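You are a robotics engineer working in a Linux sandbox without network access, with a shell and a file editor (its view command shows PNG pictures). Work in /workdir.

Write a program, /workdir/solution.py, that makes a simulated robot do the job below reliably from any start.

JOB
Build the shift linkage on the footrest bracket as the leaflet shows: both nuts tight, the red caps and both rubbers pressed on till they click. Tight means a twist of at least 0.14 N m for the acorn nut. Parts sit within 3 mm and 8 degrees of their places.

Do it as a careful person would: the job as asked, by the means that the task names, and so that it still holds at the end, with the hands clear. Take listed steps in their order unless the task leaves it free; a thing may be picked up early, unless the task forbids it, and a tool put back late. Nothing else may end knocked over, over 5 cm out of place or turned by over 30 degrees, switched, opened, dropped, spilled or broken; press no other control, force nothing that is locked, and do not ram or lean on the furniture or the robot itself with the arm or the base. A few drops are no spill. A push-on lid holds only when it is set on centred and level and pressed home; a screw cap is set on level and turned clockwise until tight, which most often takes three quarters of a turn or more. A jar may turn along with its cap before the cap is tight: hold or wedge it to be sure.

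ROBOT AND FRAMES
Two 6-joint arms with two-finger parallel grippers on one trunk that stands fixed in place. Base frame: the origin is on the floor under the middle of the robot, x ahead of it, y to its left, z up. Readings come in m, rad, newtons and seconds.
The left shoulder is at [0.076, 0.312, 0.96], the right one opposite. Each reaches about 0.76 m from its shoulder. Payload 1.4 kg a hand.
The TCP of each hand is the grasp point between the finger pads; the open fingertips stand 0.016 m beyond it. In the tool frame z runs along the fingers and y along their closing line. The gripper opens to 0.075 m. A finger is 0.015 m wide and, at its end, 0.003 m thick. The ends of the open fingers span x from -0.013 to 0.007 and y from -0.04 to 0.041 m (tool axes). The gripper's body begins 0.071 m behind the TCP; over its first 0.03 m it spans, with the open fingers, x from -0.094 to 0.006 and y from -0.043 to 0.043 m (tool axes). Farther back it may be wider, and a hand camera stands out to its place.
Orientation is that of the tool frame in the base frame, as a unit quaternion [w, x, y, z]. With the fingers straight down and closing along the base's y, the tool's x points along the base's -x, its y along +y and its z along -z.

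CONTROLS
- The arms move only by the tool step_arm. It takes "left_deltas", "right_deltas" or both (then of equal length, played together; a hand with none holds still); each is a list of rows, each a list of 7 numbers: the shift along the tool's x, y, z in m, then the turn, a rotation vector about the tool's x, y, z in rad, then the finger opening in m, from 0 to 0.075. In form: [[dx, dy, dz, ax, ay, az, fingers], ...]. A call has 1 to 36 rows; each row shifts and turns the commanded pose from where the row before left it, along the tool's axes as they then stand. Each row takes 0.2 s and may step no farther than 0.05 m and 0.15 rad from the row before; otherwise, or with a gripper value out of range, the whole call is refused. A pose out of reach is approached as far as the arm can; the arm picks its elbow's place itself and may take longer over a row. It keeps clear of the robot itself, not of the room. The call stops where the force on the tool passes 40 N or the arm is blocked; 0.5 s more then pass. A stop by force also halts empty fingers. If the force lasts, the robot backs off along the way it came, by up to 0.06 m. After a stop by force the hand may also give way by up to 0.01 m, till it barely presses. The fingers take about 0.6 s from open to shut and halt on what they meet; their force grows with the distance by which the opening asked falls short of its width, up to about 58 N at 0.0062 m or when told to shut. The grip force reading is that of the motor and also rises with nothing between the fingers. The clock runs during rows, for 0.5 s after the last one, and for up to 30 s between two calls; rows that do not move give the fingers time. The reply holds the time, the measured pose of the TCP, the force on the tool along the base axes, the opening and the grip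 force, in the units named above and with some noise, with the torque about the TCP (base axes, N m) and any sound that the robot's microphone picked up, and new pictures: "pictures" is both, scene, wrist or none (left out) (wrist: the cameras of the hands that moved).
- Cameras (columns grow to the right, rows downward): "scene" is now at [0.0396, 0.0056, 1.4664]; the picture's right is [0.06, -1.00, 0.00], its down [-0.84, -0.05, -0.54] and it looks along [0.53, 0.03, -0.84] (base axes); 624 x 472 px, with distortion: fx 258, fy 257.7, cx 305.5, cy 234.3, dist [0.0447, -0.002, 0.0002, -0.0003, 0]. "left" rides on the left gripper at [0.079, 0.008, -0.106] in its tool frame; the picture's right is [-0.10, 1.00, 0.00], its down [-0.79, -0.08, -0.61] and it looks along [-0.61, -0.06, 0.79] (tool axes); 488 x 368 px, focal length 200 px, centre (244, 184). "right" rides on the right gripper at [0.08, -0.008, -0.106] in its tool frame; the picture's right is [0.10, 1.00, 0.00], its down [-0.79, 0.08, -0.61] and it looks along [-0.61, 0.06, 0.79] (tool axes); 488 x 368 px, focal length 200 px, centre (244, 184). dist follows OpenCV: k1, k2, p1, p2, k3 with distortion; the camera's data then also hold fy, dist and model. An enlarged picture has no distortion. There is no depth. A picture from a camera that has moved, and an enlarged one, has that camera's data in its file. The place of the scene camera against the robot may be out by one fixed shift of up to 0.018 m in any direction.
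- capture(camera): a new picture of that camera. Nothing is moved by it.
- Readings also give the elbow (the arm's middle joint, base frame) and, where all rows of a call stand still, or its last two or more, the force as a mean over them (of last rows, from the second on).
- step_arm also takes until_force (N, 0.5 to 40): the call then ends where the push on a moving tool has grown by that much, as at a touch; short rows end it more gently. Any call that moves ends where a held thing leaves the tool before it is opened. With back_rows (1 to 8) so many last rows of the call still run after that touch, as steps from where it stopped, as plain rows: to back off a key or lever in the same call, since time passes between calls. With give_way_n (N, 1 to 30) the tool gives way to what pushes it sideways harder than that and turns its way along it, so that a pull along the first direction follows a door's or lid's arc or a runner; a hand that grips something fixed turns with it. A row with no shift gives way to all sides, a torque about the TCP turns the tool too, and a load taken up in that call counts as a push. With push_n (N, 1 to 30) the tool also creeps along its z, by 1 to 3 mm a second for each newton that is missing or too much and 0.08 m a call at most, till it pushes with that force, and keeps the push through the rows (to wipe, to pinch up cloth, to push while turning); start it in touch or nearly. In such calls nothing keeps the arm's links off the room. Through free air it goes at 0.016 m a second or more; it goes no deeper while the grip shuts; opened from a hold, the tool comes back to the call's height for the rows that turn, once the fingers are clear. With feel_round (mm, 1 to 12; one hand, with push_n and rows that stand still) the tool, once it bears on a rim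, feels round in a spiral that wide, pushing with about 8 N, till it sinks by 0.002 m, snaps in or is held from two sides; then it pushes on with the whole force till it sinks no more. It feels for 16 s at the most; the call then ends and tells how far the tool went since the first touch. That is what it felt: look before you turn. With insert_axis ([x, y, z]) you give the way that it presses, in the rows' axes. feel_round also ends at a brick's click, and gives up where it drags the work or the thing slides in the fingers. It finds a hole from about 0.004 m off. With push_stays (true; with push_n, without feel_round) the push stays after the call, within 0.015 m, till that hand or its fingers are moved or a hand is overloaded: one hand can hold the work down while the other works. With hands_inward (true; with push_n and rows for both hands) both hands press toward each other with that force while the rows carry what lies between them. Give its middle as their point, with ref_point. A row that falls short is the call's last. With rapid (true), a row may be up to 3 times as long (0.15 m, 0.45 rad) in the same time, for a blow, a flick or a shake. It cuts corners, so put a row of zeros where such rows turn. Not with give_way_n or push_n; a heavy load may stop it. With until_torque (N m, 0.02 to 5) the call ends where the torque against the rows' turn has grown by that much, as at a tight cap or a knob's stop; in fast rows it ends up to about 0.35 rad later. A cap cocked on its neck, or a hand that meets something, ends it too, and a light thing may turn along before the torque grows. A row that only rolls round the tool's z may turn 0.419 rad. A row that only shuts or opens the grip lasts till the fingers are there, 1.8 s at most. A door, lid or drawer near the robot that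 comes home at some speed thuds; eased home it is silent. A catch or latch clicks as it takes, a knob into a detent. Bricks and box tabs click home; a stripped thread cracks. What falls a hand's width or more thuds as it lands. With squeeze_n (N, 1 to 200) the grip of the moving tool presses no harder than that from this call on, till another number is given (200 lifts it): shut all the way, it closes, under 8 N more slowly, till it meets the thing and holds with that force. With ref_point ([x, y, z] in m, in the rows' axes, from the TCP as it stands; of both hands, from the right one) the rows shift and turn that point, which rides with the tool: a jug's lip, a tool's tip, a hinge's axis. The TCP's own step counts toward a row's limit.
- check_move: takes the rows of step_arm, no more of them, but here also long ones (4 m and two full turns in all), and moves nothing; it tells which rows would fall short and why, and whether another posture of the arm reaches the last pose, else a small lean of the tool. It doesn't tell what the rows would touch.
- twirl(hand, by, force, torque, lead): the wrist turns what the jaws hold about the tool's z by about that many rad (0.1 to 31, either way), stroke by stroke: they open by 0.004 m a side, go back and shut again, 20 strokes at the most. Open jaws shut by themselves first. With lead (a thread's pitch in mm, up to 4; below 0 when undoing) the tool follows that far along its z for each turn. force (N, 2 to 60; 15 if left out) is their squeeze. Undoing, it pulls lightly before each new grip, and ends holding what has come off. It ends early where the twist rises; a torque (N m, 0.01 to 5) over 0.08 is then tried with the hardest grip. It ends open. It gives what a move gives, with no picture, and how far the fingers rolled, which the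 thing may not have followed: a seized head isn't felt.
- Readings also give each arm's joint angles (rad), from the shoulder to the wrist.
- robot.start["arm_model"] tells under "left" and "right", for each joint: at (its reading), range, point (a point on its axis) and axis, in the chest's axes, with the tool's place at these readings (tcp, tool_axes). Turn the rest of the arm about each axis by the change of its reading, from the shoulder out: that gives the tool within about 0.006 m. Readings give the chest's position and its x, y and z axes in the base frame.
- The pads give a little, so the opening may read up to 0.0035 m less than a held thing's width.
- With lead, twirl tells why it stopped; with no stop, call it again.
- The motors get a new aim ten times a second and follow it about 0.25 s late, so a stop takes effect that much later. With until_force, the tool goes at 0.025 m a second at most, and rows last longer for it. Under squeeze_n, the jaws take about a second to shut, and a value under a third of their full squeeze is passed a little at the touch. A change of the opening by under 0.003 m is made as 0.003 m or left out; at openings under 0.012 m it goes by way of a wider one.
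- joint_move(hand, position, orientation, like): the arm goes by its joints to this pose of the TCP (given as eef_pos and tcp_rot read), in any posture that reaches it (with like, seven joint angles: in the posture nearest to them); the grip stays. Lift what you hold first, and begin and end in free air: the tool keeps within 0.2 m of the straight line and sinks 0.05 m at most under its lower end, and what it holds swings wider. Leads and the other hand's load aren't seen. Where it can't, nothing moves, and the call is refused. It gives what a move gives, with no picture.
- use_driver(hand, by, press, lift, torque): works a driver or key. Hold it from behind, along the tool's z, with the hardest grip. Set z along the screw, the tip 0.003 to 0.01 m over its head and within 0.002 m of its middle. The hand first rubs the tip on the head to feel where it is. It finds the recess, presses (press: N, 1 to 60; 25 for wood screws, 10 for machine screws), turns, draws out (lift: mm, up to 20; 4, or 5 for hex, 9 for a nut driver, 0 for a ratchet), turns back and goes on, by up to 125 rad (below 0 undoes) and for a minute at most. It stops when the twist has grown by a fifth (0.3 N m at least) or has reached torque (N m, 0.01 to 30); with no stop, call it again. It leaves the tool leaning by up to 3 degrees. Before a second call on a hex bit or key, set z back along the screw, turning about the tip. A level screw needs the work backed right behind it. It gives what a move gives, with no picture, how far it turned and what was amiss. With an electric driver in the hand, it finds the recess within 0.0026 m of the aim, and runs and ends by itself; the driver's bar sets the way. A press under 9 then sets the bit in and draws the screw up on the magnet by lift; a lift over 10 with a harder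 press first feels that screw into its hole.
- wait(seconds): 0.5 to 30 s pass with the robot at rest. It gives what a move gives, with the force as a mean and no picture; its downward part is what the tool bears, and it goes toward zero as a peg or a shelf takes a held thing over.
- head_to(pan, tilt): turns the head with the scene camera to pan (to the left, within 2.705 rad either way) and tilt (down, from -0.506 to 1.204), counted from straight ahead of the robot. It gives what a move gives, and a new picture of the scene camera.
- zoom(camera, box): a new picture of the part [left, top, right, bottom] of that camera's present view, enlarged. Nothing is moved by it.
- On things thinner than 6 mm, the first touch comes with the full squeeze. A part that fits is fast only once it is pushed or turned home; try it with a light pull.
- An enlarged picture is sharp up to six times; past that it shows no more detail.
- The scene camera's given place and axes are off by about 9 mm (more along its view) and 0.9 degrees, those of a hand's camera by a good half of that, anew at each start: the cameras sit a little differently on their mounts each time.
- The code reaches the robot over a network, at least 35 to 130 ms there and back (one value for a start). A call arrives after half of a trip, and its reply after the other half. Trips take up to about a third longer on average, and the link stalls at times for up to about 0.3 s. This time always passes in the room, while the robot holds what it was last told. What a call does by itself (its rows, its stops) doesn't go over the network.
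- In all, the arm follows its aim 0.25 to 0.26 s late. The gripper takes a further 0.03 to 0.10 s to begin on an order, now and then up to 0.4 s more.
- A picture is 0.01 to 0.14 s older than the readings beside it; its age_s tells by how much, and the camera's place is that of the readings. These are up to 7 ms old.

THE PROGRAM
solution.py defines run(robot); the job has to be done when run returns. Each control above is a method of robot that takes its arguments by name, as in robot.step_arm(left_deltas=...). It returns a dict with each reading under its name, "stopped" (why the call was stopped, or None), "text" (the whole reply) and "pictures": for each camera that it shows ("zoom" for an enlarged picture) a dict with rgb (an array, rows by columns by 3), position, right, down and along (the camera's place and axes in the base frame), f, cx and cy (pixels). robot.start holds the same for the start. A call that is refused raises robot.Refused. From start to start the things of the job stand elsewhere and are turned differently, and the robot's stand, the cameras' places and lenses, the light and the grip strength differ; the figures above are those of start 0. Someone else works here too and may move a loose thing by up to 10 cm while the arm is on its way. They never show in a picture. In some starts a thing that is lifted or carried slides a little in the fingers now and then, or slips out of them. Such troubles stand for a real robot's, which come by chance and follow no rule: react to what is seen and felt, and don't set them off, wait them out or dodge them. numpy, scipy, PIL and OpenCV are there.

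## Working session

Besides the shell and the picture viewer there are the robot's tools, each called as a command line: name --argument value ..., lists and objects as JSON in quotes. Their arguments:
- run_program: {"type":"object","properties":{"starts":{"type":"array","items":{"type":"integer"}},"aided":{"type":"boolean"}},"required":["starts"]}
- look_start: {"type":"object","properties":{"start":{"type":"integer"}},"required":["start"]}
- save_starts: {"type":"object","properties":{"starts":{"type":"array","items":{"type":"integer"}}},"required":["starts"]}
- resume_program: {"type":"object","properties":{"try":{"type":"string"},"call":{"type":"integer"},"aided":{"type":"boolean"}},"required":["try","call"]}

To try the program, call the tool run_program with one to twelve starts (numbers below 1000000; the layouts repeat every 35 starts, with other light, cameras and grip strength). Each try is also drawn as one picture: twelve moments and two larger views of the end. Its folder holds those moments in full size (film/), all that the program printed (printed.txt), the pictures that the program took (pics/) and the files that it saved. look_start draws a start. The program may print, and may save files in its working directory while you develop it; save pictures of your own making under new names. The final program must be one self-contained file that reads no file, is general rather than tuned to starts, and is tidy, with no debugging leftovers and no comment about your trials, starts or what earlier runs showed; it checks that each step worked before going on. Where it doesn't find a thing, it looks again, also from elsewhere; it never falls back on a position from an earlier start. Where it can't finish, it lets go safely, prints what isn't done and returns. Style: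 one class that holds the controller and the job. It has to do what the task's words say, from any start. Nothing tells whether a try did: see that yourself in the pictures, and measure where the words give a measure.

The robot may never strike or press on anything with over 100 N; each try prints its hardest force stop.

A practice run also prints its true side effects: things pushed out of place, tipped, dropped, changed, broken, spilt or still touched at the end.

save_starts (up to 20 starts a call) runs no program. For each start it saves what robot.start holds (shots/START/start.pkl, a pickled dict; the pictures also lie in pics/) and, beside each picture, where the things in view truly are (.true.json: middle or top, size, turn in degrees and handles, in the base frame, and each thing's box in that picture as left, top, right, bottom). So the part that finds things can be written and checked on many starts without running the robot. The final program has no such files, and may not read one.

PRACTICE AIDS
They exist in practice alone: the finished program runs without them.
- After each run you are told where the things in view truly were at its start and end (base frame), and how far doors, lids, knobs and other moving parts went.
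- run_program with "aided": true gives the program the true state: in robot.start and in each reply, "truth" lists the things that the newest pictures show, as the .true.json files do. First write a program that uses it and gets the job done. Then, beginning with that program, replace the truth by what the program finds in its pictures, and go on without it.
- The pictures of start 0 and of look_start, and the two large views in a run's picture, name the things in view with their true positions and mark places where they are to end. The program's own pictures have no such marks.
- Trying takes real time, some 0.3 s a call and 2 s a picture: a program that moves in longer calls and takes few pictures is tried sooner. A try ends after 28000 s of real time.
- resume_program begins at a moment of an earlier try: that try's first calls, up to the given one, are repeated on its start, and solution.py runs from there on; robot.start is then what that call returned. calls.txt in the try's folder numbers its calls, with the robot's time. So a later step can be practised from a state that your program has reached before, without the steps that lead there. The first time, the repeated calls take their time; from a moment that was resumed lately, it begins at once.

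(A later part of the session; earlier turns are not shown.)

```bash
cd /workdir; cat src/e_find.py src/f_arm.py src/g_plan.py src/h_steps.py
```

```text
def sweep(view, shape, guesses, reach, screens=(), shrink=1, keep=4):
    """The best of several guesses (camera frame), each slid across the picture by up to reach pixels."""
    found = []
    for T in guesses:
        index, pixels, normals = outline(view, shape, T, screens, 3 + 2 * shrink)
        if len(index) > 10:
            shift, merit = best_shift(view, pixels, normals, reach, shrink)
            middle = apply(T, shape.points[index]).mean(0)
            moved = middle + np.r_[shift, 0] * middle[2] / view.f
            found.append((merit / len(index) ** 0.5, pose(R=rot(np.cross(unit(middle), unit(moved)))) @ T))
    return [T for _, T in sorted(found, key=lambda item: -item[0])[:keep]]


def likely_poses(T, doubt, count):
    draws = np.random.default_rng(0).normal(size=(count // 2, 6)) @ np.linalg.cholesky(doubt).T
    return nudged(T, np.vstack([np.zeros(6), draws, -draws]))


def find_carrier(views, carrier, doubt, mount, targets, screens, guesses, reach, shrink=1):
    """Like match, from a rough start: the first target, the station, is swept for in the first view."""
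    covers = [(shape, inv(mount) @ place, -0.7) for shape, place in screens]
    best = (-1, carrier)
    for T in [inv(carrier @ mount), *sweep(views[0], targets[0].shape, guesses, reach, covers, shrink)]:
        T, _ = match(views[:1], carrier, doubt, mount, targets[:1], screens, (7, 5, 3, 2), inv(mount @ T))
        best = max(best, (targets[0].score, T), key=lambda item: item[0])
    return match(views, carrier, doubt, mount, targets, screens, (5, 3, 2, 2), best[1])


def find_tool(view, T, doubt, mount, targets, screens):
    """The tool's pose from one wide view; the more it is in doubt, the more guesses are tried."""
    blur = np.sqrt(np.trace(doubt[:3, :3]) + 150 ** 2 * np.trace(doubt[3:, 3:]))
    if blur < 2:
        return match([view], T, doubt, mount, targets, screens, (6, 4, 3))[0]
    guesses = inv(likely_poses(T, 2 * doubt, int(min(5 * blur, 50))) @ mount)
    return find_carrier([view], T, 4 * doubt, mount, targets, screens, guesses, min(4 + 3 * blur, 35))[0]


def find_mount(sightings, nominal):
    """A hand camera's pose on its tool, from views of the fingers at known openings."""
    mount, doubt, scores = nominal, spread(4, 0.006), []
    for view, opening in sightings:
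        fingers = target(make_shape(finger_solids(1, opening) + finger_solids(-1, opening)), EYE)
        guesses = [inv(mount @ pose([0, 0, depth])) for depth in (-8, -4, 0, 4, 8)]
        mount, information = find_carrier([view], mount, doubt, EYE, [fingers], (), guesses, 0.11 * view.f)
        doubt = np.linalg.inv(np.linalg.inv(doubt) + information / 4)
        scores.append(fingers.score)
    return mount, min(scores)


def plan_view(views, camera, area, scale=1.0):
    """The pictures of one camera joined into one that looks straight down on an area."""
    eye = camera[:3, 3]
    flat = pose(eye, np.diag([1.0, -1, -1]))
    size = (np.array([area[1] - area[0], area[3] - area[2]]) * scale).astype(int)
    view = Record(f=scale * eye[2], centre=np.array([eye[0] - area[0], area[3] - eye[1]]) * scale, size=size,
                  pose=flat, maps={}, tones=np.zeros((size[1], size[0], 3), np.float32))
    grid = np.dstack([*np.meshgrid(np.arange(size[0]), np.arange(size[1])), np.zeros(size[::-1])])
    rays = (grid - np.r_[view.centre, -view.f]) @ (inv(camera) @ flat)[:3, :3].T
    for source in views:
        pixels = project(source, rays).astype(np.float32)
        inside = in_frame(source, pixels) | (source is views[0])
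        view.tones[inside] = cv2.remap(source.tones, pixels, None, cv2.INTER_LINEAR,
                                       borderMode=cv2.BORDER_REPLICATE)[inside]
    return view


def silhouette(view, shape, T):
    mask = np.zeros(view.size[::-1], np.uint8)
    for s in shape.solids:
        cv2.fillConvexPoly(mask, cv2.convexHull(project(view, apply(T, s.corners)).round().astype(np.int32)), 1)
    return mask


def grown(image, radius):
    return cv2.dilate(image, cv2.getStructuringElement(cv2.MORPH_ELLIPSE, (2 * radius + 1,) * 2))


def blank(plan, shape, T):
    """Takes the edges of a known thing out of a plan view."""
    edge_maps(plan, 1)[:, grown(silhouette(plan, shape, inv(plan.pose) @ T), 2) > 0] = -0.02


def colour(plan, shape, T):
    """Log colour of a shape's inside, and of the ground round it."""
    mask = silhouette(plan, shape, inv(plan.pose) @ T)
    return [np.log(np.median(plan.tones[region > 0], axis=0) ** 2 / 256 - 7)
            for region in (mask, grown(mask, 8) - grown(mask, 3))]


def candidates(plan, kind, rests, area):
    """Likely places of a part in a plan view: (merit, rest, pose of its ground frame), best first."""
    shape, found = SHAPES[kind], []
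    columns, rows = (np.linspace(a, b, 2 * int(np.ceil((b - a) / 215)) + 1) for a, b in (area[:2], area[2:]))
    reach = max(columns[1] - columns[0], rows[1] - rows[0]) * plan.f / plan.pose[2, 3]
    for way in rests:
        radius = np.linalg.norm(apply(way.pose, shape.points)[:, :2], axis=1).max()
        yaws = [0] if way.period is None else np.linspace(0, way.period * DEG, int(way.period * radius / 250) + 3)[1:]
        for x in columns[1::2]:
            for y in rows[1::2]:
                for ground in pose([x, y, -1]) @ turn(EZ, yaws):
                    T = inv(plan.pose) @ ground @ way.pose
                    index, pixels, normals = outline(plan, shape, T, spacing=3 if radius < 30 else 5)
                    shift, merit = best_shift(plan, pixels, normals, reach)
                    depth = apply(T, shape.points[index])[:, 2].mean()
                    found.append((merit / len(index) ** 0.7, way, pose(np.r_[shift * [1, -1] * depth / plan.f, 0]) @ ground))
    return sorted(found, key=lambda item: -item[0])


def on_ground(camera, ground):
    """A ground frame moved along the line of sight to the level of the tray or the mat."""
    eye, spot = camera[:3, 3], ground[:3, 3]
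    level = ground_level(*spot[:2])
    return pose(eye + (spot - eye) * (eye[2] - level) / (eye[2] - spot[2]), ground[:3, :3])


def sweep_level(view, camera, part, screens, reach):
    """A part's pose moved and turned on the level to where the view shows it best."""
    middle = apply(part.pose, part.shape.points.mean(0))
    spun = part.way.turned and [-0.2, -0.1, 0, 0.1, 0.2] or [0]
    guesses = [pose(middle) @ turn(EZ, yaw) @ pose(-middle) @ part.pose for yaw in spun]
    eye, found = camera[:3, 3], []
    pixels = reach * view.f / np.linalg.norm(middle - eye)
    for T in sweep(view, part.shape, inv(camera) @ guesses, pixels, screens, keep=2):
        motion = camera @ T @ inv(part.pose)
        ray = apply(motion, middle) - eye
        found.append(pose(eye + ray * (middle[2] - eye[2]) / ray[2]) @ turn(EZ, heading(motion) * part.way.turned)
                     @ pose(-middle) @ part.pose)
    return found


def log_colours(plan):
    """The plan view's log colours, counted from the grey of the bracket's plate."""
    logs = np.log(np.maximum(plan.tones ** 2 / 256 - 5, 1))
    spots = project(plan, apply(inv(plan.pose), np.linspace([-45, -120, 13], [-45, 120, 13], 60))).astype(int)
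    return logs - np.median(logs[spots[:, 1], spots[:, 0]], axis=0)


def clutter_map(plan):
    """Heights of what stands round the mat: the leaflet leans back, and other things are low."""
    x, y = np.meshgrid(*(np.arange(size) + corner for size, corner in zip(MAP_SIZE, MAP_CORNER)))
    pixels = project(plan, apply(inv(plan.pose), np.dstack([x, y, np.full(x.shape, MAT_LEVEL)]))).astype(np.float32)
    red, green, blue = cv2.split(cv2.remap(log_colours(plan), pixels, None, cv2.INTER_NEAREST,
                                           borderMode=cv2.BORDER_REPLICATE))
    strange = (np.maximum(green, blue) - red < 0.17) & (x > TRAY[1])
    low, tall = (cv2.morphologyEx(mask.astype(np.uint8), cv2.MORPH_OPEN, np.ones((47, 47), np.uint8))
                 for mask in (strange, strange & (red - blue < 0.4)))
    depth = np.maximum.accumulate(tall | (x > 200) & (abs(y) > 500), axis=1).cumsum(1)
    heights = np.where(depth > 0, np.minimum(10 + 1.8 * depth, 270), MAT_LEVEL)
    return np.maximum(heights, np.where(low | (abs(y) > 432) & (x > -170), 50, MAT_LEVEL)).astype(np.int16)


# ---------------------------------------------------------------- where an arm truly is

# An arm's faults: six joint offsets, six joint sags, and a step each for base, tool and play.
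PLAY = np.r_[1.5, 1.5, 1.2, np.full(3, 0.3 * DEG)]
USUAL_FAULTS = np.r_[np.zeros(7), -0.3, -0.6, -0.75, np.zeros(20)] * DEG
FAULT_SPREAD = np.r_[np.array([0.6, 1.2, 1, 2.3, 1.4, 2.3, 0.01, 1, 1, 1, 1, 0.01]) * DEG,
                     12, 12, 12, 0.3 * DEG, 0.3 * DEG, 1.2 * DEG, 1, 1, 1, np.full(3, 0.2 * DEG), PLAY]


def make_arm(hand, chain):
    side = 1 if hand == "left" else -1
    return Record(hand=hand, side=side, chain=chain, q=chain.at, base=EYE, mount=None, opening=75, held=None,
                  faults=USUAL_FAULTS.copy(), doubt=np.diag(FAULT_SPREAD ** 2),
                  parked=backward(chain, pose([230, side * 500, 1000]) @ downward(side * 0.5)))


def joint_errors(arm, q, faults):
    T, J = forward(arm.chain, q)
    weight = apply(T, [-35, 0, -120]) - T[..., :3, 3]
    load = J[..., 2, :] + J[..., 3, :] * weight[..., 1:2] - J[..., 4, :] * weight[..., :1]
    return faults[..., :6] + faults[..., 6:12] * load / 300


def true_pose(arm, q=None, faults=None):
    q, faults = arm.q if q is None else q, arm.faults if faults is None else faults
    T = forward(arm.chain, q + joint_errors(arm, q, faults))[0]
    return nudged(nudged(arm.base, faults[..., 12:18]) @ T @ nudged(EYE, faults[..., 18:24]), faults[..., 24:])


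def joints_for(arm, T):
    """The joint readings at which the tool truly stands at T; NaN where it cannot."""
    base, tool, play = arm.faults[12:].reshape(3, 6)
    q = backward(arm.chain, inv(nudged(arm.base, base)) @ nudged(T, -play) @ inv(nudged(EYE, tool)))
    return q - joint_errors(arm, np.nan_to_num(q), arm.faults)


def fault_slopes(arm):
    return gap(true_pose(arm), true_pose(arm, faults=arm.faults + np.diag(FAULT_SPREAD) / 100)).T / FAULT_SPREAD * 100


def pose_doubt(arm):
    slopes = fault_slopes(arm)
    return slopes @ arm.doubt @ slopes.T


def note_motion(arm, q):
    """Takes new joint readings; what was known about the play fades as the joints move."""
    travel = abs(q - arm.q).sum()
    if travel > 1e-3:
        keep = np.r_[np.ones(24), np.full(6, 0.96 * np.exp(-travel / 0.8))]
        arm.faults = arm.faults * keep
        arm.doubt = arm.doubt * np.outer(keep, keep) + np.diag((1 - keep ** 2) * FAULT_SPREAD ** 2)
    arm.q = q


def note_sighting(arm, T, information):
    """A Kalman update of the faults by a tool pose that match has found."""
    before = pose_doubt(arm)
    after = np.linalg.inv(np.linalg.inv(before) + information)
    gain = arm.doubt @ fault_slopes(arm).T @ np.linalg.inv(before)
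    arm.faults = arm.faults + gain @ gap(true_pose(arm), T)
    arm.faults[24:] += gap(true_pose(arm), T)
    arm.doubt = arm.doubt - gain @ (before - after) @ gain.T


# ---------------------------------------------------------------- planning

MAP_CORNER, MAP_SIZE = np.array([-260, -600]), np.array([720, 1200])
MARGINS = np.array([2, 4, 7, 12, 18])


def height_maps(things, clutter):
    """Heights of everything on the bench, widened by each of the margins."""
    heights = clutter.copy()
    tray = np.round(rectangle(297, 657, (25, 0), 18) - MAP_CORNER).astype(np.int32)
    cv2.fillConvexPoly(heights, tray, 0)
    cv2.polylines(heights, [tray], True, 8, 3)
    tops = [apply(T, s.corners) for shape, T in things for s in shape.solids]
    for corners in tops:
        layer = np.full_like(heights, MAT_LEVEL)
        hull = cv2.convexHull(np.round(corners[:, :2] - MAP_CORNER).astype(np.int32))
        np.maximum(heights, cv2.fillConvexPoly(layer, hull, int(round(corners[:, 2].max()))), out=heights)
    maps = [heights]
    for growth in np.diff(MARGINS, prepend=0):
        maps.append(grown(maps[-1], int(growth)))
    return np.array(maps[1:])


def overhead(maps, points, margins):
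    """How high the points are above the maps with the given margin indices."""
    cells = np.clip(np.round(points[..., :2] - MAP_CORNER).astype(int), 0, MAP_SIZE - 1)
    return points[..., 2] - maps[margins, cells[..., 1], cells[..., 0]]


def posture_cost(arm, q):
    room, elbow = joint_room(arm.chain, q), np.nan_to_num(q[..., 2])
    cost = np.maximum(0, 1 - room / 0.35) ** 2 + 2 * np.maximum(0, 1 - elbow / 1.0) ** 2
    return np.where((room > 0.07) & (elbow > 0.42), cost, np.inf)


def stance_cost(arm, maps, T, opening, rise):
    """The cost of working with the tool at T after coming straight down by rise; inf where it cannot."""
    cost = np.where((abs(T[..., 2, 1]) < 0.7) & (T[..., 2, 2] < 0.05), 0.0, np.inf)
    for height in (0, rise):
        if np.isfinite(cost).any():
            cost[np.isfinite(cost)] += posture_cost(arm, joints_for(arm, raised(T[np.isfinite(cost)], height))) / 2
    good, opening = np.flatnonzero(np.isfinite(cost)), np.broadcast_to(opening, cost.shape)
    for chunk in np.array_split(good, len(good) // 500 + 1):
        placed = apply(T.reshape(-1, 4, 4)[chunk], hand_points(opening.flat[chunk]))
        close = [(overhead(maps, placed, HAND_MARGINS + k) < (3.5 + 2 * k) * HAND_MARGINS).sum(1) for k in range(3)]
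        cost.flat[chunk] += np.where(close[0], np.inf, 0.1 * np.sqrt(close[1:]).sum(0))
    return cost


def best_turns(arm, maps, places, symmetry, grips, widths, gaps, rise):
    """For each place of a part and each grip: the least cost, with its tool pose and opening."""
    T = places[:, None, None] @ turns(symmetry) @ grips[:, None]
    cost = np.array([stance_cost(arm, maps, T, widths[:, None] + extra, rise) + 0.8 * k for k, extra in enumerate(gaps)])
    best = cost.min(0).argmin(-1)[..., None]
    cost = np.take_along_axis(cost, best[None], -1)[..., 0]
    return Record(cost=cost.min(0), opening=widths + np.array(gaps)[cost.argmin(0)],
                  tool=np.take_along_axis(T, best[..., None, None], 2)[:, :, 0])


def transfers(arms, maps, kind, way, starts, goals, goal_symmetry, rise):
    """The cheapest way to carry a part from each start to each goal in one grip."""
    plans = {}
    for arm in arms:
        pick = best_turns(arm, maps, starts, kind.symmetry, way.grips, way.widths, (15, 8), 45)
        usable = np.flatnonzero(np.isfinite(pick.cost).any(0))
        if len(usable):
            place = best_turns(arm, maps, goals, goal_symmetry, way.grips[usable], way.widths[usable], (8,), rise)
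            cost = (pick.cost + way.costs)[:, None, usable] + place.cost
            for (i, j), k in np.ndenumerate(cost.argmin(-1)):
                if cost[i, j, k] < (plans[i, j].cost if (i, j) in plans else np.inf):
                    plans[i, j] = Record(cost=cost[i, j, k], arm=arm, width=way.widths[usable[k]],
                                         opening=pick.opening[i, usable[k]], pick=pick.tool[i, usable[k]],
                                         place=place.tool[j, k], goal=place.tool[j, k] @ inv(way.grips[usable[k]]))
    return plans


def free_places(maps, kind, way):
    """Poses on the tray at which a part can be set down for a new grip."""
    spots = [[x, y, 0] for x, y in product((-85, -20, 50), (-270, -200, -80, 0, 80, 190, 260))]
    places = (pose(spots)[:, None] @ turns(18 if way.turned else 1) @ way.pose).reshape(-1, 4, 4)
    points = apply(places, kind.shape.points[::8]) * [1, 1, 0]
    return places[(overhead(maps, points, 2) >= 0).all(1)]


def plan_step(arms, maps, part, step, seat):
    """The next transfer for a step: to the seat, or else to a place from where a new grip gets there."""
    kind, start, goal = KINDS[part.kind], part.pose[None], raised(seat, step.short)[None]
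    plans = [Record(**vars(plan), way=None, total=plan.cost)
             for plan in transfers(arms, maps, kind, part.way, start, goal, step.turns, step.rise).values()]
    for way in () if plans and plans[0].cost < 3 else kind.rests:
        places = free_places(maps, kind, way)
        onward = transfers(arms, maps, kind, way, places, goal, step.turns, step.rise)
        if onward:
            places, costs = places[[i for i, _ in onward]], [plan.cost for plan in onward.values()]
            for (_, j), plan in transfers(arms, maps, kind, part.way, start, places, kind.symmetry, 30).items():
                plans.append(Record(**vars(plan), way=way, total=plan.cost + costs[j] + 1.5))
    if not plans:
        raise RuntimeError(f"no grip brings the {part.kind} to its place")
    return min(plans, key=lambda plan: plan.total)


def drawn_back(T, distance):
    """A tool pose moved upward at right angles to the fingers' closing line."""
    return pose(distance * unit(EZ - T[2, 1] * T[:3, 1])) @ T


def aligned(T, goal, free):
    """The goal for a part at T; a free part keeps its own turn about its axis."""
    if not free:
        return goal
    normal = np.cross(T[:3, 2], goal[:3, 2])
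    return pose(goal[:3, 3], rot(unit(normal) * np.arctan2(np.linalg.norm(normal), T[:3, 2] @ goal[:3, 2])) @ T[:3, :3])


def line(A, B, spacing=20):
    step = gap(A, B)
    count = int(max(np.linalg.norm(step[:3]) / spacing, np.linalg.norm(step[3:]) / 0.1)) + 2
    return nudged(A, np.outer(np.linspace(0, 1, count), step))


def joint_line(arm, a, b):
    fine = forward(arm.chain, np.linspace(a, b, 21))[0]
    steps = gap(fine[:-1], fine[1:])
    count = max(np.linalg.norm(steps[:, :3], axis=1).max() / 25, np.linalg.norm(steps[:, 3:], axis=1).max() / 0.11)
    return np.linspace(a, b, int(20 * count) + 2)


def route(arm, maps, goal):
    """Joint readings from here to a pose: straight up as far as needed, across, and straight down."""
    points = hand_points(arm.opening)
    if arm.held:
        points = np.vstack([points, apply(arm.held.pose, arm.held.shape.points[::12])])

    def clearance(path):
        path = np.vstack([np.linspace(a, b, 3) for a, b in zip(path, path[1:])])
        return overhead(maps, apply(true_pose(arm, path), points), 3).min()

    def climbs(T):
        paths = [joints_for(arm, line(T, raised(T, height))) for height in (0, 25, 50, 80, 120, 160)]
        return [path for path in paths if joint_room(arm.chain, path).min() > 0.02 and path[:, 2].min() > 0.25]

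    pairs = sorted(product(climbs(true_pose(arm)) or [arm.q[None]], climbs(goal)), key=lambda pair: sum(map(len, pair)))
    vias = [[], [joints_for(arm, pose([-130, arm.side * 120, 190]) @ downward(0, 0.3))]]
    for via, (up, down) in product(vias, pairs):
        stops = [up[-1], *via, down[-1]]
        if np.isfinite(stops).all():
            across = np.vstack([joint_line(arm, a, b) for a, b in zip(stops, stops[1:])])
            if clearance(across) > 14:
                return np.vstack([up[:-1], across, down[-2::-1]])
    raise RuntimeError(f"the {arm.hand} arm finds no free way")


# ---------------------------------------------------------------- the job

def make_step(name, kind, on, seat, entry, snug=None, short=0, free=False):
    """A part that goes down a stud to its seat, which is given in the frame of an earlier step's part.

    The stud stands entry above the seat; the hand lets go short of it; a free part may go on at any heading.
    """
    return Record(name=name, kind=kind, on=on, seat=pose(seat), entry=entry, snug=snug or entry, short=short,
                  rise=entry - short + 20, turns=ROUND if free else KINDS[kind].symmetry)


STEPS = [
    make_step("bushing", "bushing", None, (*PIVOT, 22), 32.3),
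    make_step("lever", "lever", None, (*PIVOT, 26), 28.3, snug=12),
    make_step("washer", "washer", None, (*PIVOT, 38), 16.3, short=4),
    make_step("shift arm", "arm", None, (*SHAFT, 22), 32.3, snug=19.2),
    make_step("pivot nut", "nut", None, (*PIVOT, 41), 13.3, free=True),
    make_step("shaft nut", "nut", None, (*SHAFT, 41), 13.3, free=True),
    make_step("rod", "rod", "shift arm", (-CRANK, 70, 16), 16.3),
    make_step("lever's cap", "cap", "lever", (-CRANK, 0, 20), 8),
    make_step("shift arm's cap", "cap", "shift arm", (-CRANK, 0, 24), 8.4),
    make_step("peg rubber", "peg rubber", None, (*POST, 22), 84, short=15),
    make_step("toe rubber", "toe rubber", "lever", (*TOE, 12), 36, short=8),
]


PLAN_AREA = (-190, 370, -460, 460)
CALIBRATION_STANCES = [((-70, 110, 170), -0.2, 0.25), ((-90, -40, 110), -0.9, 0.1), ((-100, -60, 100), 0.4, 0.6),
                       ((-10, 230, 150), -1.3, 0.3), ((-70, -30, 170), -0.3, 0.8)]
GAINS = np.repeat((0.8, 0.45), 3)
LEVEL_DOUBT = {False: spread((4, 4, 0.3), 0.001), True: spread((4, 4, 0.3), (0.001, 0.001, 0.1))}
HELD_DOUBT = spread((1, 0.3, 1), (0.008, 0.03, 0.02))
BUILT_DOUBT = {"lever": spread(0.1, (0.001, 0.001, 0.04)), "arm": spread(0.05, (0.001, 0.001, 0.01))}
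```

```bash
cd /workdir; cat src/i_ctrl.py; cat dev/hooks.py dev/r1.py dev/truth.py dev/build.py dev/show.py dev/common.py
```

```text
class Fitter:
    """Drives the robot through the job."""

    def __init__(self, robot):
        self.robot = robot
        self.readings = {}
        chest = np.array(robot.start["chest position"])
        self.arms = [make_arm(hand, make_chain(robot.start["arm_model"][hand], chest)) for hand in HANDS]
        self.head = self.clutter = self.maps = None
        self.loose, self.built = [], {}
        self.take_in(robot.start)

    # ------------------------------------------------------------ talking to the robot

    def call(self, name, **arguments):
        reply = getattr(self.robot, name)(**arguments)
        self.take_in(reply)
        return reply

    def take_in(self, reply):
        self.readings.update(reply)
        for arm in self.arms:
            q = backward(arm.chain, self.read_pose(arm))
            note_motion(arm, q if np.isfinite(q).all() else np.delete(self.reading(arm, "joint angles"), 2))

    def reading(self, arm, name):
        return np.array(self.readings[f"{arm.hand}_{name}"])

    def read_pose(self, arm):
        R = Rotation.from_quat(np.roll(self.reading(arm, "tcp_rot"), -1)).as_matrix()
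        return pose(self.reading(arm, "eef_pos") * 1000, R)

    def picture(self, camera):
        return make_view(self.call("capture", camera=camera)["pictures"][camera])

    def zoom(self, camera, view, pixel, factor):
        half = view.size / 2 / factor
        middle = np.clip(pixel, half, view.size - half)
        return make_view(self.call("zoom", camera=camera, box=[*map(float, middle - half), *map(float, middle + half)])
                         ["pictures"]["zoom"])

    # ------------------------------------------------------------ moving

    def follow(self, arm, path, **options):
        """Plays a path of joint readings as steps of the tool; returns why it was stopped, or None."""
        if not np.isfinite(path).all():
            raise RuntimeError(f"the {arm.hand} arm cannot reach that far")
        poses = forward(arm.chain, path)[0]
        steps = inv(poses[:-1]) @ poses[1:]
        rows = np.c_[steps[:, :3, 3] / 1000, rotvec(steps[:, :3, :3]),
                     np.full(len(steps), 0 if arm.held else arm.opening / 1000)]
        for first in range(0, len(rows), 36):
            reply = self.call("step_arm", **{f"{arm.hand}_deltas": rows[first:first + 36].tolist()}, **options)
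            if reply["stopped"]:
                return reply["stopped"]
        return None

    def move(self, arm, goal, spacing=10, **options):
        return self.follow(arm, joints_for(arm, line(true_pose(arm), goal, spacing)), **options)

    def stand(self, arm, rows=1, **options):
        return self.follow(arm, np.tile(arm.q, (rows + 1, 1)), **options)

    def travel(self, arm, goal):
        stop = self.follow(arm, route(arm, self.maps, goal))
        if stop:
            raise RuntimeError(f"the {arm.hand} arm was stopped on its way: {stop}")

    def park(self, arm):
        if abs(arm.q - arm.parked).max() > 0.1:
            self.travel(arm, true_pose(arm, arm.parked))

    def open_hand(self, arm, opening):
        arm.held, arm.opening = None, opening
        self.stand(arm, 2)

    def guide(self, arm, aim, tolerance, part=None, tries=8):
        """Looks and corrects until the tool is where aim() wants it."""
        for _ in range(tries):
            self.look(arm, part)
            error = gap(true_pose(arm), aim())
            if (abs(error) < np.repeat(tolerance, (2, 1, 3))).all():
                return True
            self.move(arm, nudged(true_pose(arm), error * np.where(abs(error) > np.repeat((3, 0.02), 3), 1, GAINS)))
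        self.look(arm, part)
        return False

    # ------------------------------------------------------------ seeing

    def find_station(self):
        """Finds the station with the head camera and tells the arms where they stand."""
        for arm in self.arms:
            self.follow(arm, joint_line(arm, arm.q, arm.parked))
        for pan in (0.15, -0.25, 0.55):
            wide = make_view(self.call("head_to", pan=pan, tilt=0.98)["pictures"]["scene"])
            view = self.zoom("scene", wide, wide.centre, 465 / wide.f)
            station = target(STATION, EYE)
            guesses = [inv(view.pose) @ turn(EZ, pan - 0.15) @ pose([x, y, 744]) @ turn(EZ, yaw + 0.15 - pan)
                       for x, y, yaw in product((400, 480, 560), (-80, 20, 120, 220), (-0.06, 0, 0.06))]
            self.head, _ = find_carrier([view], inv(guesses[16]), spread(200, 0.3), EYE, [station], (), guesses, 45, 2)
            if station.score > 0.3:
                self.head_views()
                work = view.pose @ inv(self.head)
                for arm in self.arms:
                    arm.base = pose(self.head[:3, 3]) @ turn(EZ, -heading(work)) @ pose(-view.pose[:3, 3])
                return
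        raise RuntimeError("the bracket is not in sight")

    def head_views(self):
        wide = self.picture("scene")
        views = [self.zoom("scene", wide, wide.centre, 465 / wide.f)]
        for spot in product((-70, 130), (-290, 0, 290), (0,)):
            views.append(self.zoom("scene", wide, project(wide, apply(inv(self.head), spot)), 1400 / wide.f))
        self.head, _ = match(views, self.head, spread(20, 0.03), EYE, [target(STATION, EYE)], reaches=(7, 5, 3, 2, 2))
        return views

    def survey(self):
        for arm in self.arms:
            self.park(arm)
        views = self.head_views()
        plan = plan_view(views, self.head, PLAN_AREA)
        self.clutter = clutter_map(plan)
        self.loose = self.find_parts(plan, views)
        self.update_maps()

    def update_maps(self, without=None):
        parts = [part for part in [*self.loose, *self.built.values()] if part is not without]
        self.maps = height_maps([(STATION, EYE)] + [(part.shape, part.pose) for part in parts], self.clutter)

    def calibrate(self, arm):
        """Finds the hand camera on its tool, and the arm's faults from views of the station."""
        self.open_hand(arm, 75)
        wide = self.picture(arm.hand)
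        nominal = pose([79.5, 7.8 * arm.side, -106.2], (inv(self.read_pose(arm)) @ wide.pose)[:3, :3])
        view = self.zoom(arm.hand, wide, (244, 230), 2.2)
        arm.mount, score = find_mount([(view, 1000 * self.reading(arm, "width"))], nominal)
        seen = 0
        for spot, yaw, lean in CALIBRATION_STANCES:
            T = pose(np.multiply(spot, [1, arm.side, 1])) @ downward(yaw * arm.side, lean)
            if np.isfinite(stance_cost(arm, self.maps, T[None], 75, 0)[0]):
                self.travel(arm, T)
                seen += self.look(arm, close=False) > 0.35
        self.park(arm)
        if seen < 2:
            raise RuntimeError(f"the {arm.hand} hand's camera does not find the bracket")

    def look(self, arm, part=None, close=True):
        """Updates the poses of the tool, of what it holds and of one loose part; returns the station's score."""
        views = [self.picture(arm.hand)]
        T, doubt = true_pose(arm), pose_doubt(arm)
        screens = hand_screens(1000 * self.reading(arm, "width"))
        station = target(STATION, EYE)
        targets = [station] + [target(p.shape, p.pose, BUILT_DOUBT.get(p.kind)) for p in self.built.values()]
        if arm.held:
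            targets.append(target(arm.held.shape, arm.held.grip, arm.held.doubt, riding=True))
            targets[-1].pose = arm.held.pose
        start = find_tool(views[0], T, doubt, arm.mount, targets, screens)
        if part:
            covers = [(shape, inv(arm.mount) @ place, -0.7) for shape, place in screens]
            tries = [target(part.shape, guess, LEVEL_DOUBT[part.way.turned])
                     for guess in sweep_level(views[0], start @ arm.mount, part, covers, 5 if part.score else 18)]
            for attempt in tries:
                match(views, start, spread(0, 0), arm.mount, [attempt], screens, (4, 3, 2))
            targets.append(max(tries, key=lambda t: t.score, default=target(part.shape, part.pose)))
        if close:
            focus = apply(inv(start), apply(part.pose, part.shape.points.mean(0))) if part else [0, 0, 18]
            views.append(self.zoom(arm.hand, views[0], project(views[0], apply(inv(arm.mount), focus)), 2.6))
        T, information = match(views, T, doubt, arm.mount, targets, screens, (4, 3, 2, 2), start)
        if station.score > 0.3:
            note_sighting(arm, T, information)
        for thing, found in zip([*self.built.values(), *filter(None, [arm.held, part])], targets[1:]):
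            thing.score = found.score
            if found.score > 0.3 and found.doubt is not None:
                thing.pose = found.pose if thing is not part else true_pose(arm) @ inv(T) @ found.pose
        self.seen = views, targets, T, screens
        return station.score

    # ------------------------------------------------------------ handling

    def pick(self, part, plan):
        arm, grip, surveyed = plan.arm, inv(part.pose) @ plan.pick, part.pose
        arm.opening = plan.opening
        self.update_maps()
        self.travel(arm, drawn_back(plan.pick, 45))
        for distance, tolerance in ((45, (2, 5, 0.02)), (22, (1.5, 4, 0.015)), (8, (1.2, 2, 0.012)), (0, (0.8, 0.8, 0.01))):
            self.guide(arm, lambda: drawn_back(part.pose @ grip, distance), tolerance, part)
            if part.score < 0.3 or (abs(gap(surveyed, part.pose)) > np.repeat((15, 0.3), 3)).any():
                self.move(arm, drawn_back(true_pose(arm), 45 - distance))
                raise RuntimeError(f"the {part.kind} is not where it was seen")
        offset = (inv(true_pose(arm)) @ part.pose @ grip)[:3, 3] * [1, 0, 1]
        arm.held = make_part(part.kind, pose(offset) @ inv(grip))
        arm.held.grip, arm.held.doubt, arm.held.width = arm.held.pose, HELD_DOUBT, plan.width
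        self.stand(arm, 3, squeeze_n=KINDS[part.kind].squeeze)
        arm.opening = 1000 * self.reading(arm, "width")
        self.loose = [other for other in self.loose if other is not part]
        self.update_maps()
        self.move(arm, raised(true_pose(arm), 25))
        self.look(arm)

    def holder(self, arm, goal, free):
        """The tool pose that brings the held part to a goal."""
        return aligned(true_pose(arm) @ arm.held.pose, goal, free) @ inv(arm.held.pose)

    def height_over(self, arm, goal):
        return (true_pose(arm) @ arm.held.pose)[2, 3] - goal[2, 3]

    def let_go(self, arm, rise):
        self.open_hand(arm, arm.held.width + 9)
        self.move(arm, drawn_back(true_pose(arm), rise))

    def set_down(self, plan):
        arm, free = plan.arm, KINDS[plan.arm.held.kind].symmetry == ROUND
        self.travel(arm, raised(plan.place, 30))
        for height, tolerance in ((15, (5, 6, 0.015)), (5, (5, 2, 0.012)), (0, (5, 0.6, 0.012))):
            self.guide(arm, lambda: self.holder(arm, raised(plan.goal, height), free), tolerance)
        self.let_go(arm, 45)

    def enter(self, arm, seat, top, bottom, free):
        """Lines the held part up at the height top over its seat and feeds it down to bottom."""
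        self.guide(arm, lambda: self.holder(arm, raised(seat(), top + 2), free), (1, 2, 0.012))
        self.guide(arm, lambda: self.holder(arm, raised(seat(), top), free), (0.4, 1, 0.008))
        height, slack = self.height_over(arm, seat()), 0
        while height > bottom and slack < 10:
            error = gap(true_pose(arm), self.holder(arm, raised(seat(), height), free)) * GAINS
            self.move(arm, nudged(raised(true_pose(arm), -2), error))
            self.look(arm)
            before, height = height, self.height_over(arm, seat())
            slack += 2 - (before - height)
        return height <= bottom

    def push_down(self, arm, seat, bottom):
        height, slack = self.height_over(arm, seat()), 0
        while height > bottom + 0.5 and slack < 10:
            stride = np.clip(height - bottom, 2, 6)
            self.move(arm, raised(true_pose(arm), -stride), 3)
            self.look(arm)
            before, height = height, self.height_over(arm, seat())
            slack += stride - (before - height)
        return height <= bottom + 1.5

    def seat(self, step):
        return (self.built[step.on].pose if step.on else EYE) @ step.seat

    def place(self, step, plan):
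        arm, free = plan.arm, step.turns == ROUND
        copy = turn(EZ, heading(inv(self.seat(step)) @ plan.goal))

        def seat():
            return self.seat(step) @ copy

        self.travel(arm, self.holder_at(arm, raised(plan.goal, step.rise)))
        if not self.enter(arm, seat, step.entry + 3, step.snug - 3, free):
            raise RuntimeError(f"the {step.name} does not go on")
        if not self.push_down(arm, seat, step.short):
            raise RuntimeError(f"the {step.name} does not go home")
        self.built[step.name] = make_part(step.kind, seat())
        self.let_go(arm, 40)
        self.update_maps()
        self.look(arm)

    def holder_at(self, arm, goal):
        return goal @ inv(arm.held.pose)

    def attempt(self, step):
        for _ in range(4):
            self.survey()
            seat = self.seat(step)
            parts = [part for part in self.loose if part.kind == step.kind]
            if not parts:
                raise RuntimeError(f"no {step.kind} is in sight")
            part = min(parts, key=lambda part: np.linalg.norm(part.pose[:2, 3] - seat[:2, 3]))
            self.update_maps(without=part)
            plan = plan_step(self.arms, self.maps, part, step, seat)
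            self.pick(part, plan)
            if plan.way is None:
                return self.place(step, plan)
            self.set_down(plan)
        raise RuntimeError(f"the {step.name} cannot be turned the right way")

    def prepare(self):
        self.find_station()
        self.survey()
        for arm in self.arms:
            self.calibrate(arm)
import pickle,json,time,traceback,base64,zlib,copy as _copy
np.set_printoptions(suppress=True,precision=2,linewidth=220)
U=np.array([1,1,1,DEG,DEG,DEG])
def fmt(v):return '['+' '.join(f'{x:.1f}' for x in np.ravel(v))+']'
class Dev(Fitter):
    n=0;tag='';S=None
    def __init__(s,robot,state=None):
        s.looks=[];s.lines=[];s.things={};s.checks={};s.heads=[]
        if state is None:Fitter.__init__(s,robot)
        else:
            s.__dict__.update(pickle.loads(zlib.decompress(base64.b64decode(state))));s.robot=robot
            for p in [*s.loose,*s.built.values(),*[a.held for a in s.arms if a.held]]:p.shape=KINDS[p.kind].shape
            s.take_in(robot.start);s.update_maps()
    def note(s,*a):s.lines.append(f'{s.n:4d} '+' '.join(map(str,a)))
    def say(s,*a):s.note(*a);print(s.n,*a)
    def checkpoint(s,name,**extra):
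        d=_copy.copy({k:v for k,v in s.__dict__.items() if k not in('robot','looks','lines','checks','maps','seen','heads')})
        d['readings']={k:v for k,v in s.readings.items() if k not in('pictures','text','arm_model','truth')};d.update(extra)
        s.checks[name]=(s.n,pickle.dumps(d));s.note('CHECKPOINT',name)
    def call(s,name,**kw):
        s.n+=1;r=Fitter.call(s,name,**kw)
        if name not in('zoom','capture'):
            h=kw.get('hand') or('left' if 'left_deltas' in kw else 'right');rows=np.array(kw.get(h+'_deltas',[[0]*7]));a=s.arms[h=='right']
            extra=[l for l in r['text'].split('\n') if not l.startswith(('time_s','left_','right_','chest','head pan','left joints','right joints','truth'))]
            s.note(name[:4],h[0],len(rows),'cmd',fmt(true_pose(a)[:3,:3]@rows[:,:3].sum(0)*1000),'at',fmt(true_pose(a)[:3,3]),'F',fmt(s.reading(a,'ft_force')),'T',s.reading(a,'torque'),'w',f"{s.reading(a,'width')*1000:.1f}/{s.reading(a,'grip_force'):.0f}",{k:v for k,v in kw.items() if 'deltas' not in k} or '',str(r['stopped'] or '')[:200],' '.join(extra)[:300])
        if r.get('truth'):
            s.truth=r['truth']
        return r
    def head_views(s):
        s.things={};call=s.call
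        def spy(name,**kw):
            r=call(name,**kw)
            for t in r.get('truth') or []:s.things[t['name'],round(t['centre'][0],3),round(t['centre'][1],3)]=t
            return r
        s.call=spy
        try:V=Fitter.head_views(s)
        finally:del s.call
        if s.S is None and s.things:s.S=station_of({'truth':list(s.things.values())})
        s.heads.append(dict(n=s.n,views=[pack(v) for v in V],head=s.head,S=s.S,things=list(s.things.values()),built={k:(p.kind,p.pose) for k,p in s.built.items()}))
        return V
    def look(s,arm,part=None,close=True):
        T0=true_pose(arm);sc=Fitter.look(s,arm,part,close);V,tg,T,scr=s.seen
        names=['station']+[p.kind for p in [*s.built.values(),*filter(None,[arm.held,part])]]
        s.looks.append(dict(n=s.n,hand=arm.hand,views=[pack(v) for v in V],T=T,mount=arm.mount,width=1000*s.reading(arm,'width'),targets=[(k,t.pose,t.riding,t.score) for k,t in zip(names,tg)],loose=bool(part)))
        o=f'    look sc {sc:.2f}/{tg[0].count} d {fmt(gap(T0,T)/U)}'
        if s.built:o+=' built '+' '.join(f'{p.score:.2f}' for p in s.built.values())
        if 'lever' in s.built:o+=f" lv {heading(s.built['lever'].pose)/DEG:.1f}"
        if part:o+=f' {part.kind} {part.score:.2f} at {fmt(part.pose[:3,3])} {heading(part.pose)/DEG:.1f}'
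        if arm.held:P=true_pose(arm)@arm.held.pose;o+=f' held {arm.held.score:.2f} slid {fmt(gap(arm.held.grip,arm.held.pose)/U)} at {fmt(P[:3,3])} tilt {fmt(P[:2,2]/DEG)} yaw {heading(P)/DEG:.1f}'
        s.note(o);return sc
    def pick(s,part,plan):
        s.note('PICK',part.kind,plan.arm.hand,'cost',round(plan.cost,2),'relay' if plan.way else 'direct','from',fmt(part.pose[:3,3]),'z',fmt(plan.pick[:3,2]*10),'x',fmt(plan.pick[:3,0]*10),'place z',fmt(plan.place[:3,2]*10),'x',fmt(plan.place[:3,0]*10),'open',plan.opening)
        return Fitter.pick(s,part,plan)
    def finish(s):
        open('log.txt','w').write('\n'.join(s.lines)+'\n');pickle.dump(s.looks,open('looks.pkl','wb'));pickle.dump(s.checks,open('checks.pkl','wb'));pickle.dump(s.heads,open('heads.pkl','wb'))
def pack(v):return dict(jpg=cv2.imencode('.jpg',v.rgb,[cv2.IMWRITE_JPEG_QUALITY,96,cv2.IMWRITE_JPEG_SAMPLING_FACTOR,cv2.IMWRITE_JPEG_SAMPLING_FACTOR_444])[1],f=v.f,centre=v.centre)
def station_of(r):
    for t in r['truth']:
        if t['name']=='washer rest':return np.array(t['centre'])*1000-[-75,255,7]
def from_truth(s,plan,views):
    out=[]
    for p in truth_parts(list(s.things.values()),s.S):
        if abs(p.pose[0,3])>75 or abs(p.pose[1,3])>140:out.append(p)
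    return out
Dev.find_parts=from_truth
def run(robot):
    d=Dev(robot,STATE)
    try:
        if STATE is None:d.prepare();d.checkpoint('ready')
        for step in STEPS[:4]:
          if step.name in d.built:continue
          for k in range(3):
            d.note('STEP',step.name)
            try:d.attempt(step)
            except RuntimeError as e:
                d.say(e)
                if any(a.held for a in d.arms):return
            else:d.say('done',step.name);d.checkpoint(step.name);break
          else:return
        for a in d.arms:d.park(a)
    except Exception:d.say(traceback.format_exc()[-600:])
    finally:d.finish()
import json
NAMES={'shift lever':'lever','large foot peg rubber':'peg rubber','shift arm':'arm','small toe rubber':'toe rubber','pivot bushing':'bushing','rod retaining cap':'cap','acorn nut':'nut','thrust washer':'washer','shift rod':'rod'}
def truth_parts(things,S):
    out=[]
    for t in things:
        if t['name'] not in NAMES:continue
        kind=NAMES[t['name']];K=KINDS[kind];mid=(K.shape.points.max(0)+K.shape.points.min(0))/2
        if 'rubber' in kind and t['tilt']>45: way=K.rests[0];R=turn(EZ,(t['yaw']-90)*DEG)@way.pose
        else: way=K.rests[-1] if 'rubber' in kind else K.rests[0];R=turn(EZ,(t['yaw']+90)*DEG)@way.pose
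        R[:3,3]=np.array(t['centre'])*1000-S-R[:3,:3]@mid
        if kind=='rod':R[2,3]=16
        elif kind=='washer':R[2,3]=14
        else:R[2,3]=way.pose[2,3]+ground_level(*(np.array(t['centre'])*1000-S)[:2])
        out.append(make_part(kind,R,way))
    return out
import sys,glob,pickle,base64,zlib
s=''.join(open(f).read() for f in sorted(glob.glob('/workdir/src/*.py')))
if len(sys.argv)>1:
    s+='\n\n'+open('/workdir/dev/hooks.py').read()+open('/workdir/dev/truth.py').read()
    st=None
    if len(sys.argv)>2:
        n,b=pickle.load(open(f'/workdir/runs/{sys.argv[2]}/checks.pkl','rb'))[sys.argv[3]];st=base64.b64encode(zlib.compress(b)).decode();print('call',n)
    s+=f'STATE={st!r}\n'+open(f'/workdir/dev/{sys.argv[1]}.py').read()
open('/workdir/solution.py','w').write(s)
exec(open('/workdir/dev/common.py').read());src('c_parts')
def unpack(d):
    rgb=cv2.imdecode(d['jpg'],1);return make_view(dict(rgb=rgb,f=d['f'],cx=d['centre'][0]+.5,cy=d['centre'][1]+.5,position=[0,0,0],right=EX,down=EY,along=EZ))
def shape_of(k):return STATION if k=='station' else KINDS[k].shape
def overlay(l,vi,scale=1.25,dots=True):
    v=unpack(l['views'][vi]);M=l['mount'];C=[(s,inv(M)@p,-.7) for s,p in hand_screens(l['width'])]
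    P=[(shape_of(k),inv(M if r else l['T']@M)@T,r) for k,T,r,_ in l['targets']]
    it=[(outline(v,s,T,C+[(a,b,.15) for a,b,_ in P if b is not T],spacing=6)[1],(255,0,255) if r else(0,255,0) if s is STATION else(0,255,255)) for s,T,r in P]
    im=draw(v,it if dots else [],scale);cv2.putText(im,str(l['n']),(4,16),0,.6,(255,255,0),2);return im
if __name__=='__main__':
    L=pickle.load(open(f'/workdir/runs/{sys.argv[1]}/looks.pkl','rb'));ims=[]
    for a in sys.argv[2:]:
        n=int(a.strip('wr'));l=min(L,key=lambda l:abs(l['n']-n));ims.append(overlay(l,0 if 'w' in a else -1,1.25 if len(sys.argv)>6 else 1.6,'r' not in a))
    save('a.png',tile(ims,3 if len(ims)>4 else min(2,len(ims))))
import sys,pickle,glob,os,time,warnings
import numpy as np
np.set_printoptions(suppress=True,precision=2,linewidth=200)
def src(*names):
    for n in names: exec(compile(open(f'/workdir/src/{n}.py').read(),f'/workdir/src/{n}.py','exec'),globals())
def save(fn,im): cv2.imwrite('/workdir/tmp/'+fn,im[...,::-1])
def tile(ims,cols):
    h=max(i.shape[0] for i in ims);w=max(i.shape[1] for i in ims);rows=-(-len(ims)//cols)
    M=np.zeros((h*rows,w*cols,3),np.uint8)
    for k,i in enumerate(ims):M[k//cols*h:k//cols*h+i.shape[0],k%cols*w:k%cols*w+i.shape[1]]=i
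    return M
def draw(v,items,scale=1.5):
    im=cv2.resize(v.rgb,None,fx=scale,fy=scale,interpolation=cv2.INTER_CUBIC)
    for u,col in items:
        for p in u: cv2.circle(im,tuple(np.round(((p+.5)*scale-.5)*16).astype(int)),11,col,-1,cv2.LINE_AA,4)
    return im
def read(r,h): return pose(np.array(r[h+'_eef_pos'])*1000,Rotation.from_quat(np.roll(r[h+'_tcp_rot'],-1)).as_matrix())
def load(run): return pickle.load(open(f'/workdir/runs/{run}/log.pkl','rb'))
src('a_geom','b_shape','d_vision')
def plot(*ys,title='',size=(700,150)):
    im=np.full((size[1],size[0],3),255,np.uint8);lo=min(np.nanmin(y) for y in ys);hi=max(np.nanmax(y) for y in ys)+1e-9
    Y=lambda y:size[1]-8-(y-lo)/(hi-lo)*(size[1]-16)
    if lo<0<hi:cv2.line(im,(0,int(Y(0))),(size[0],int(Y(0))),(200,200,200))
    for y,c in zip(ys,[(0,0,220),(230,0,0),(0,150,0),(0,0,0),(200,120,0),(160,0,160)]):
        P=np.c_[np.linspace(45,size[0]-4,len(y)),Y(np.nan_to_num(np.array(y,float)))].round().astype(np.int32);cv2.polylines(im,[P],False,c,1,cv2.LINE_AA)
        for p in P:cv2.circle(im,tuple(p),1,c,-1)
    for t,o in((f'{hi:.2f}',(0,12)),(f'{lo:.2f}',(0,size[1]-4)),(title,(0,size[1]//2))):cv2.putText(im,t,o,0,.4,(0,0,0),1,cv2.LINE_AA)
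    im[-1]=0;return im

def station_of(r):
    for t in r['truth']:
        if t['name']=='washer rest':return np.array(t['centre'])*1000-[-75,255,7]
        if t['name']=='shift rod':return np.array(t['centre'])*1000-[120,-10,20]
```

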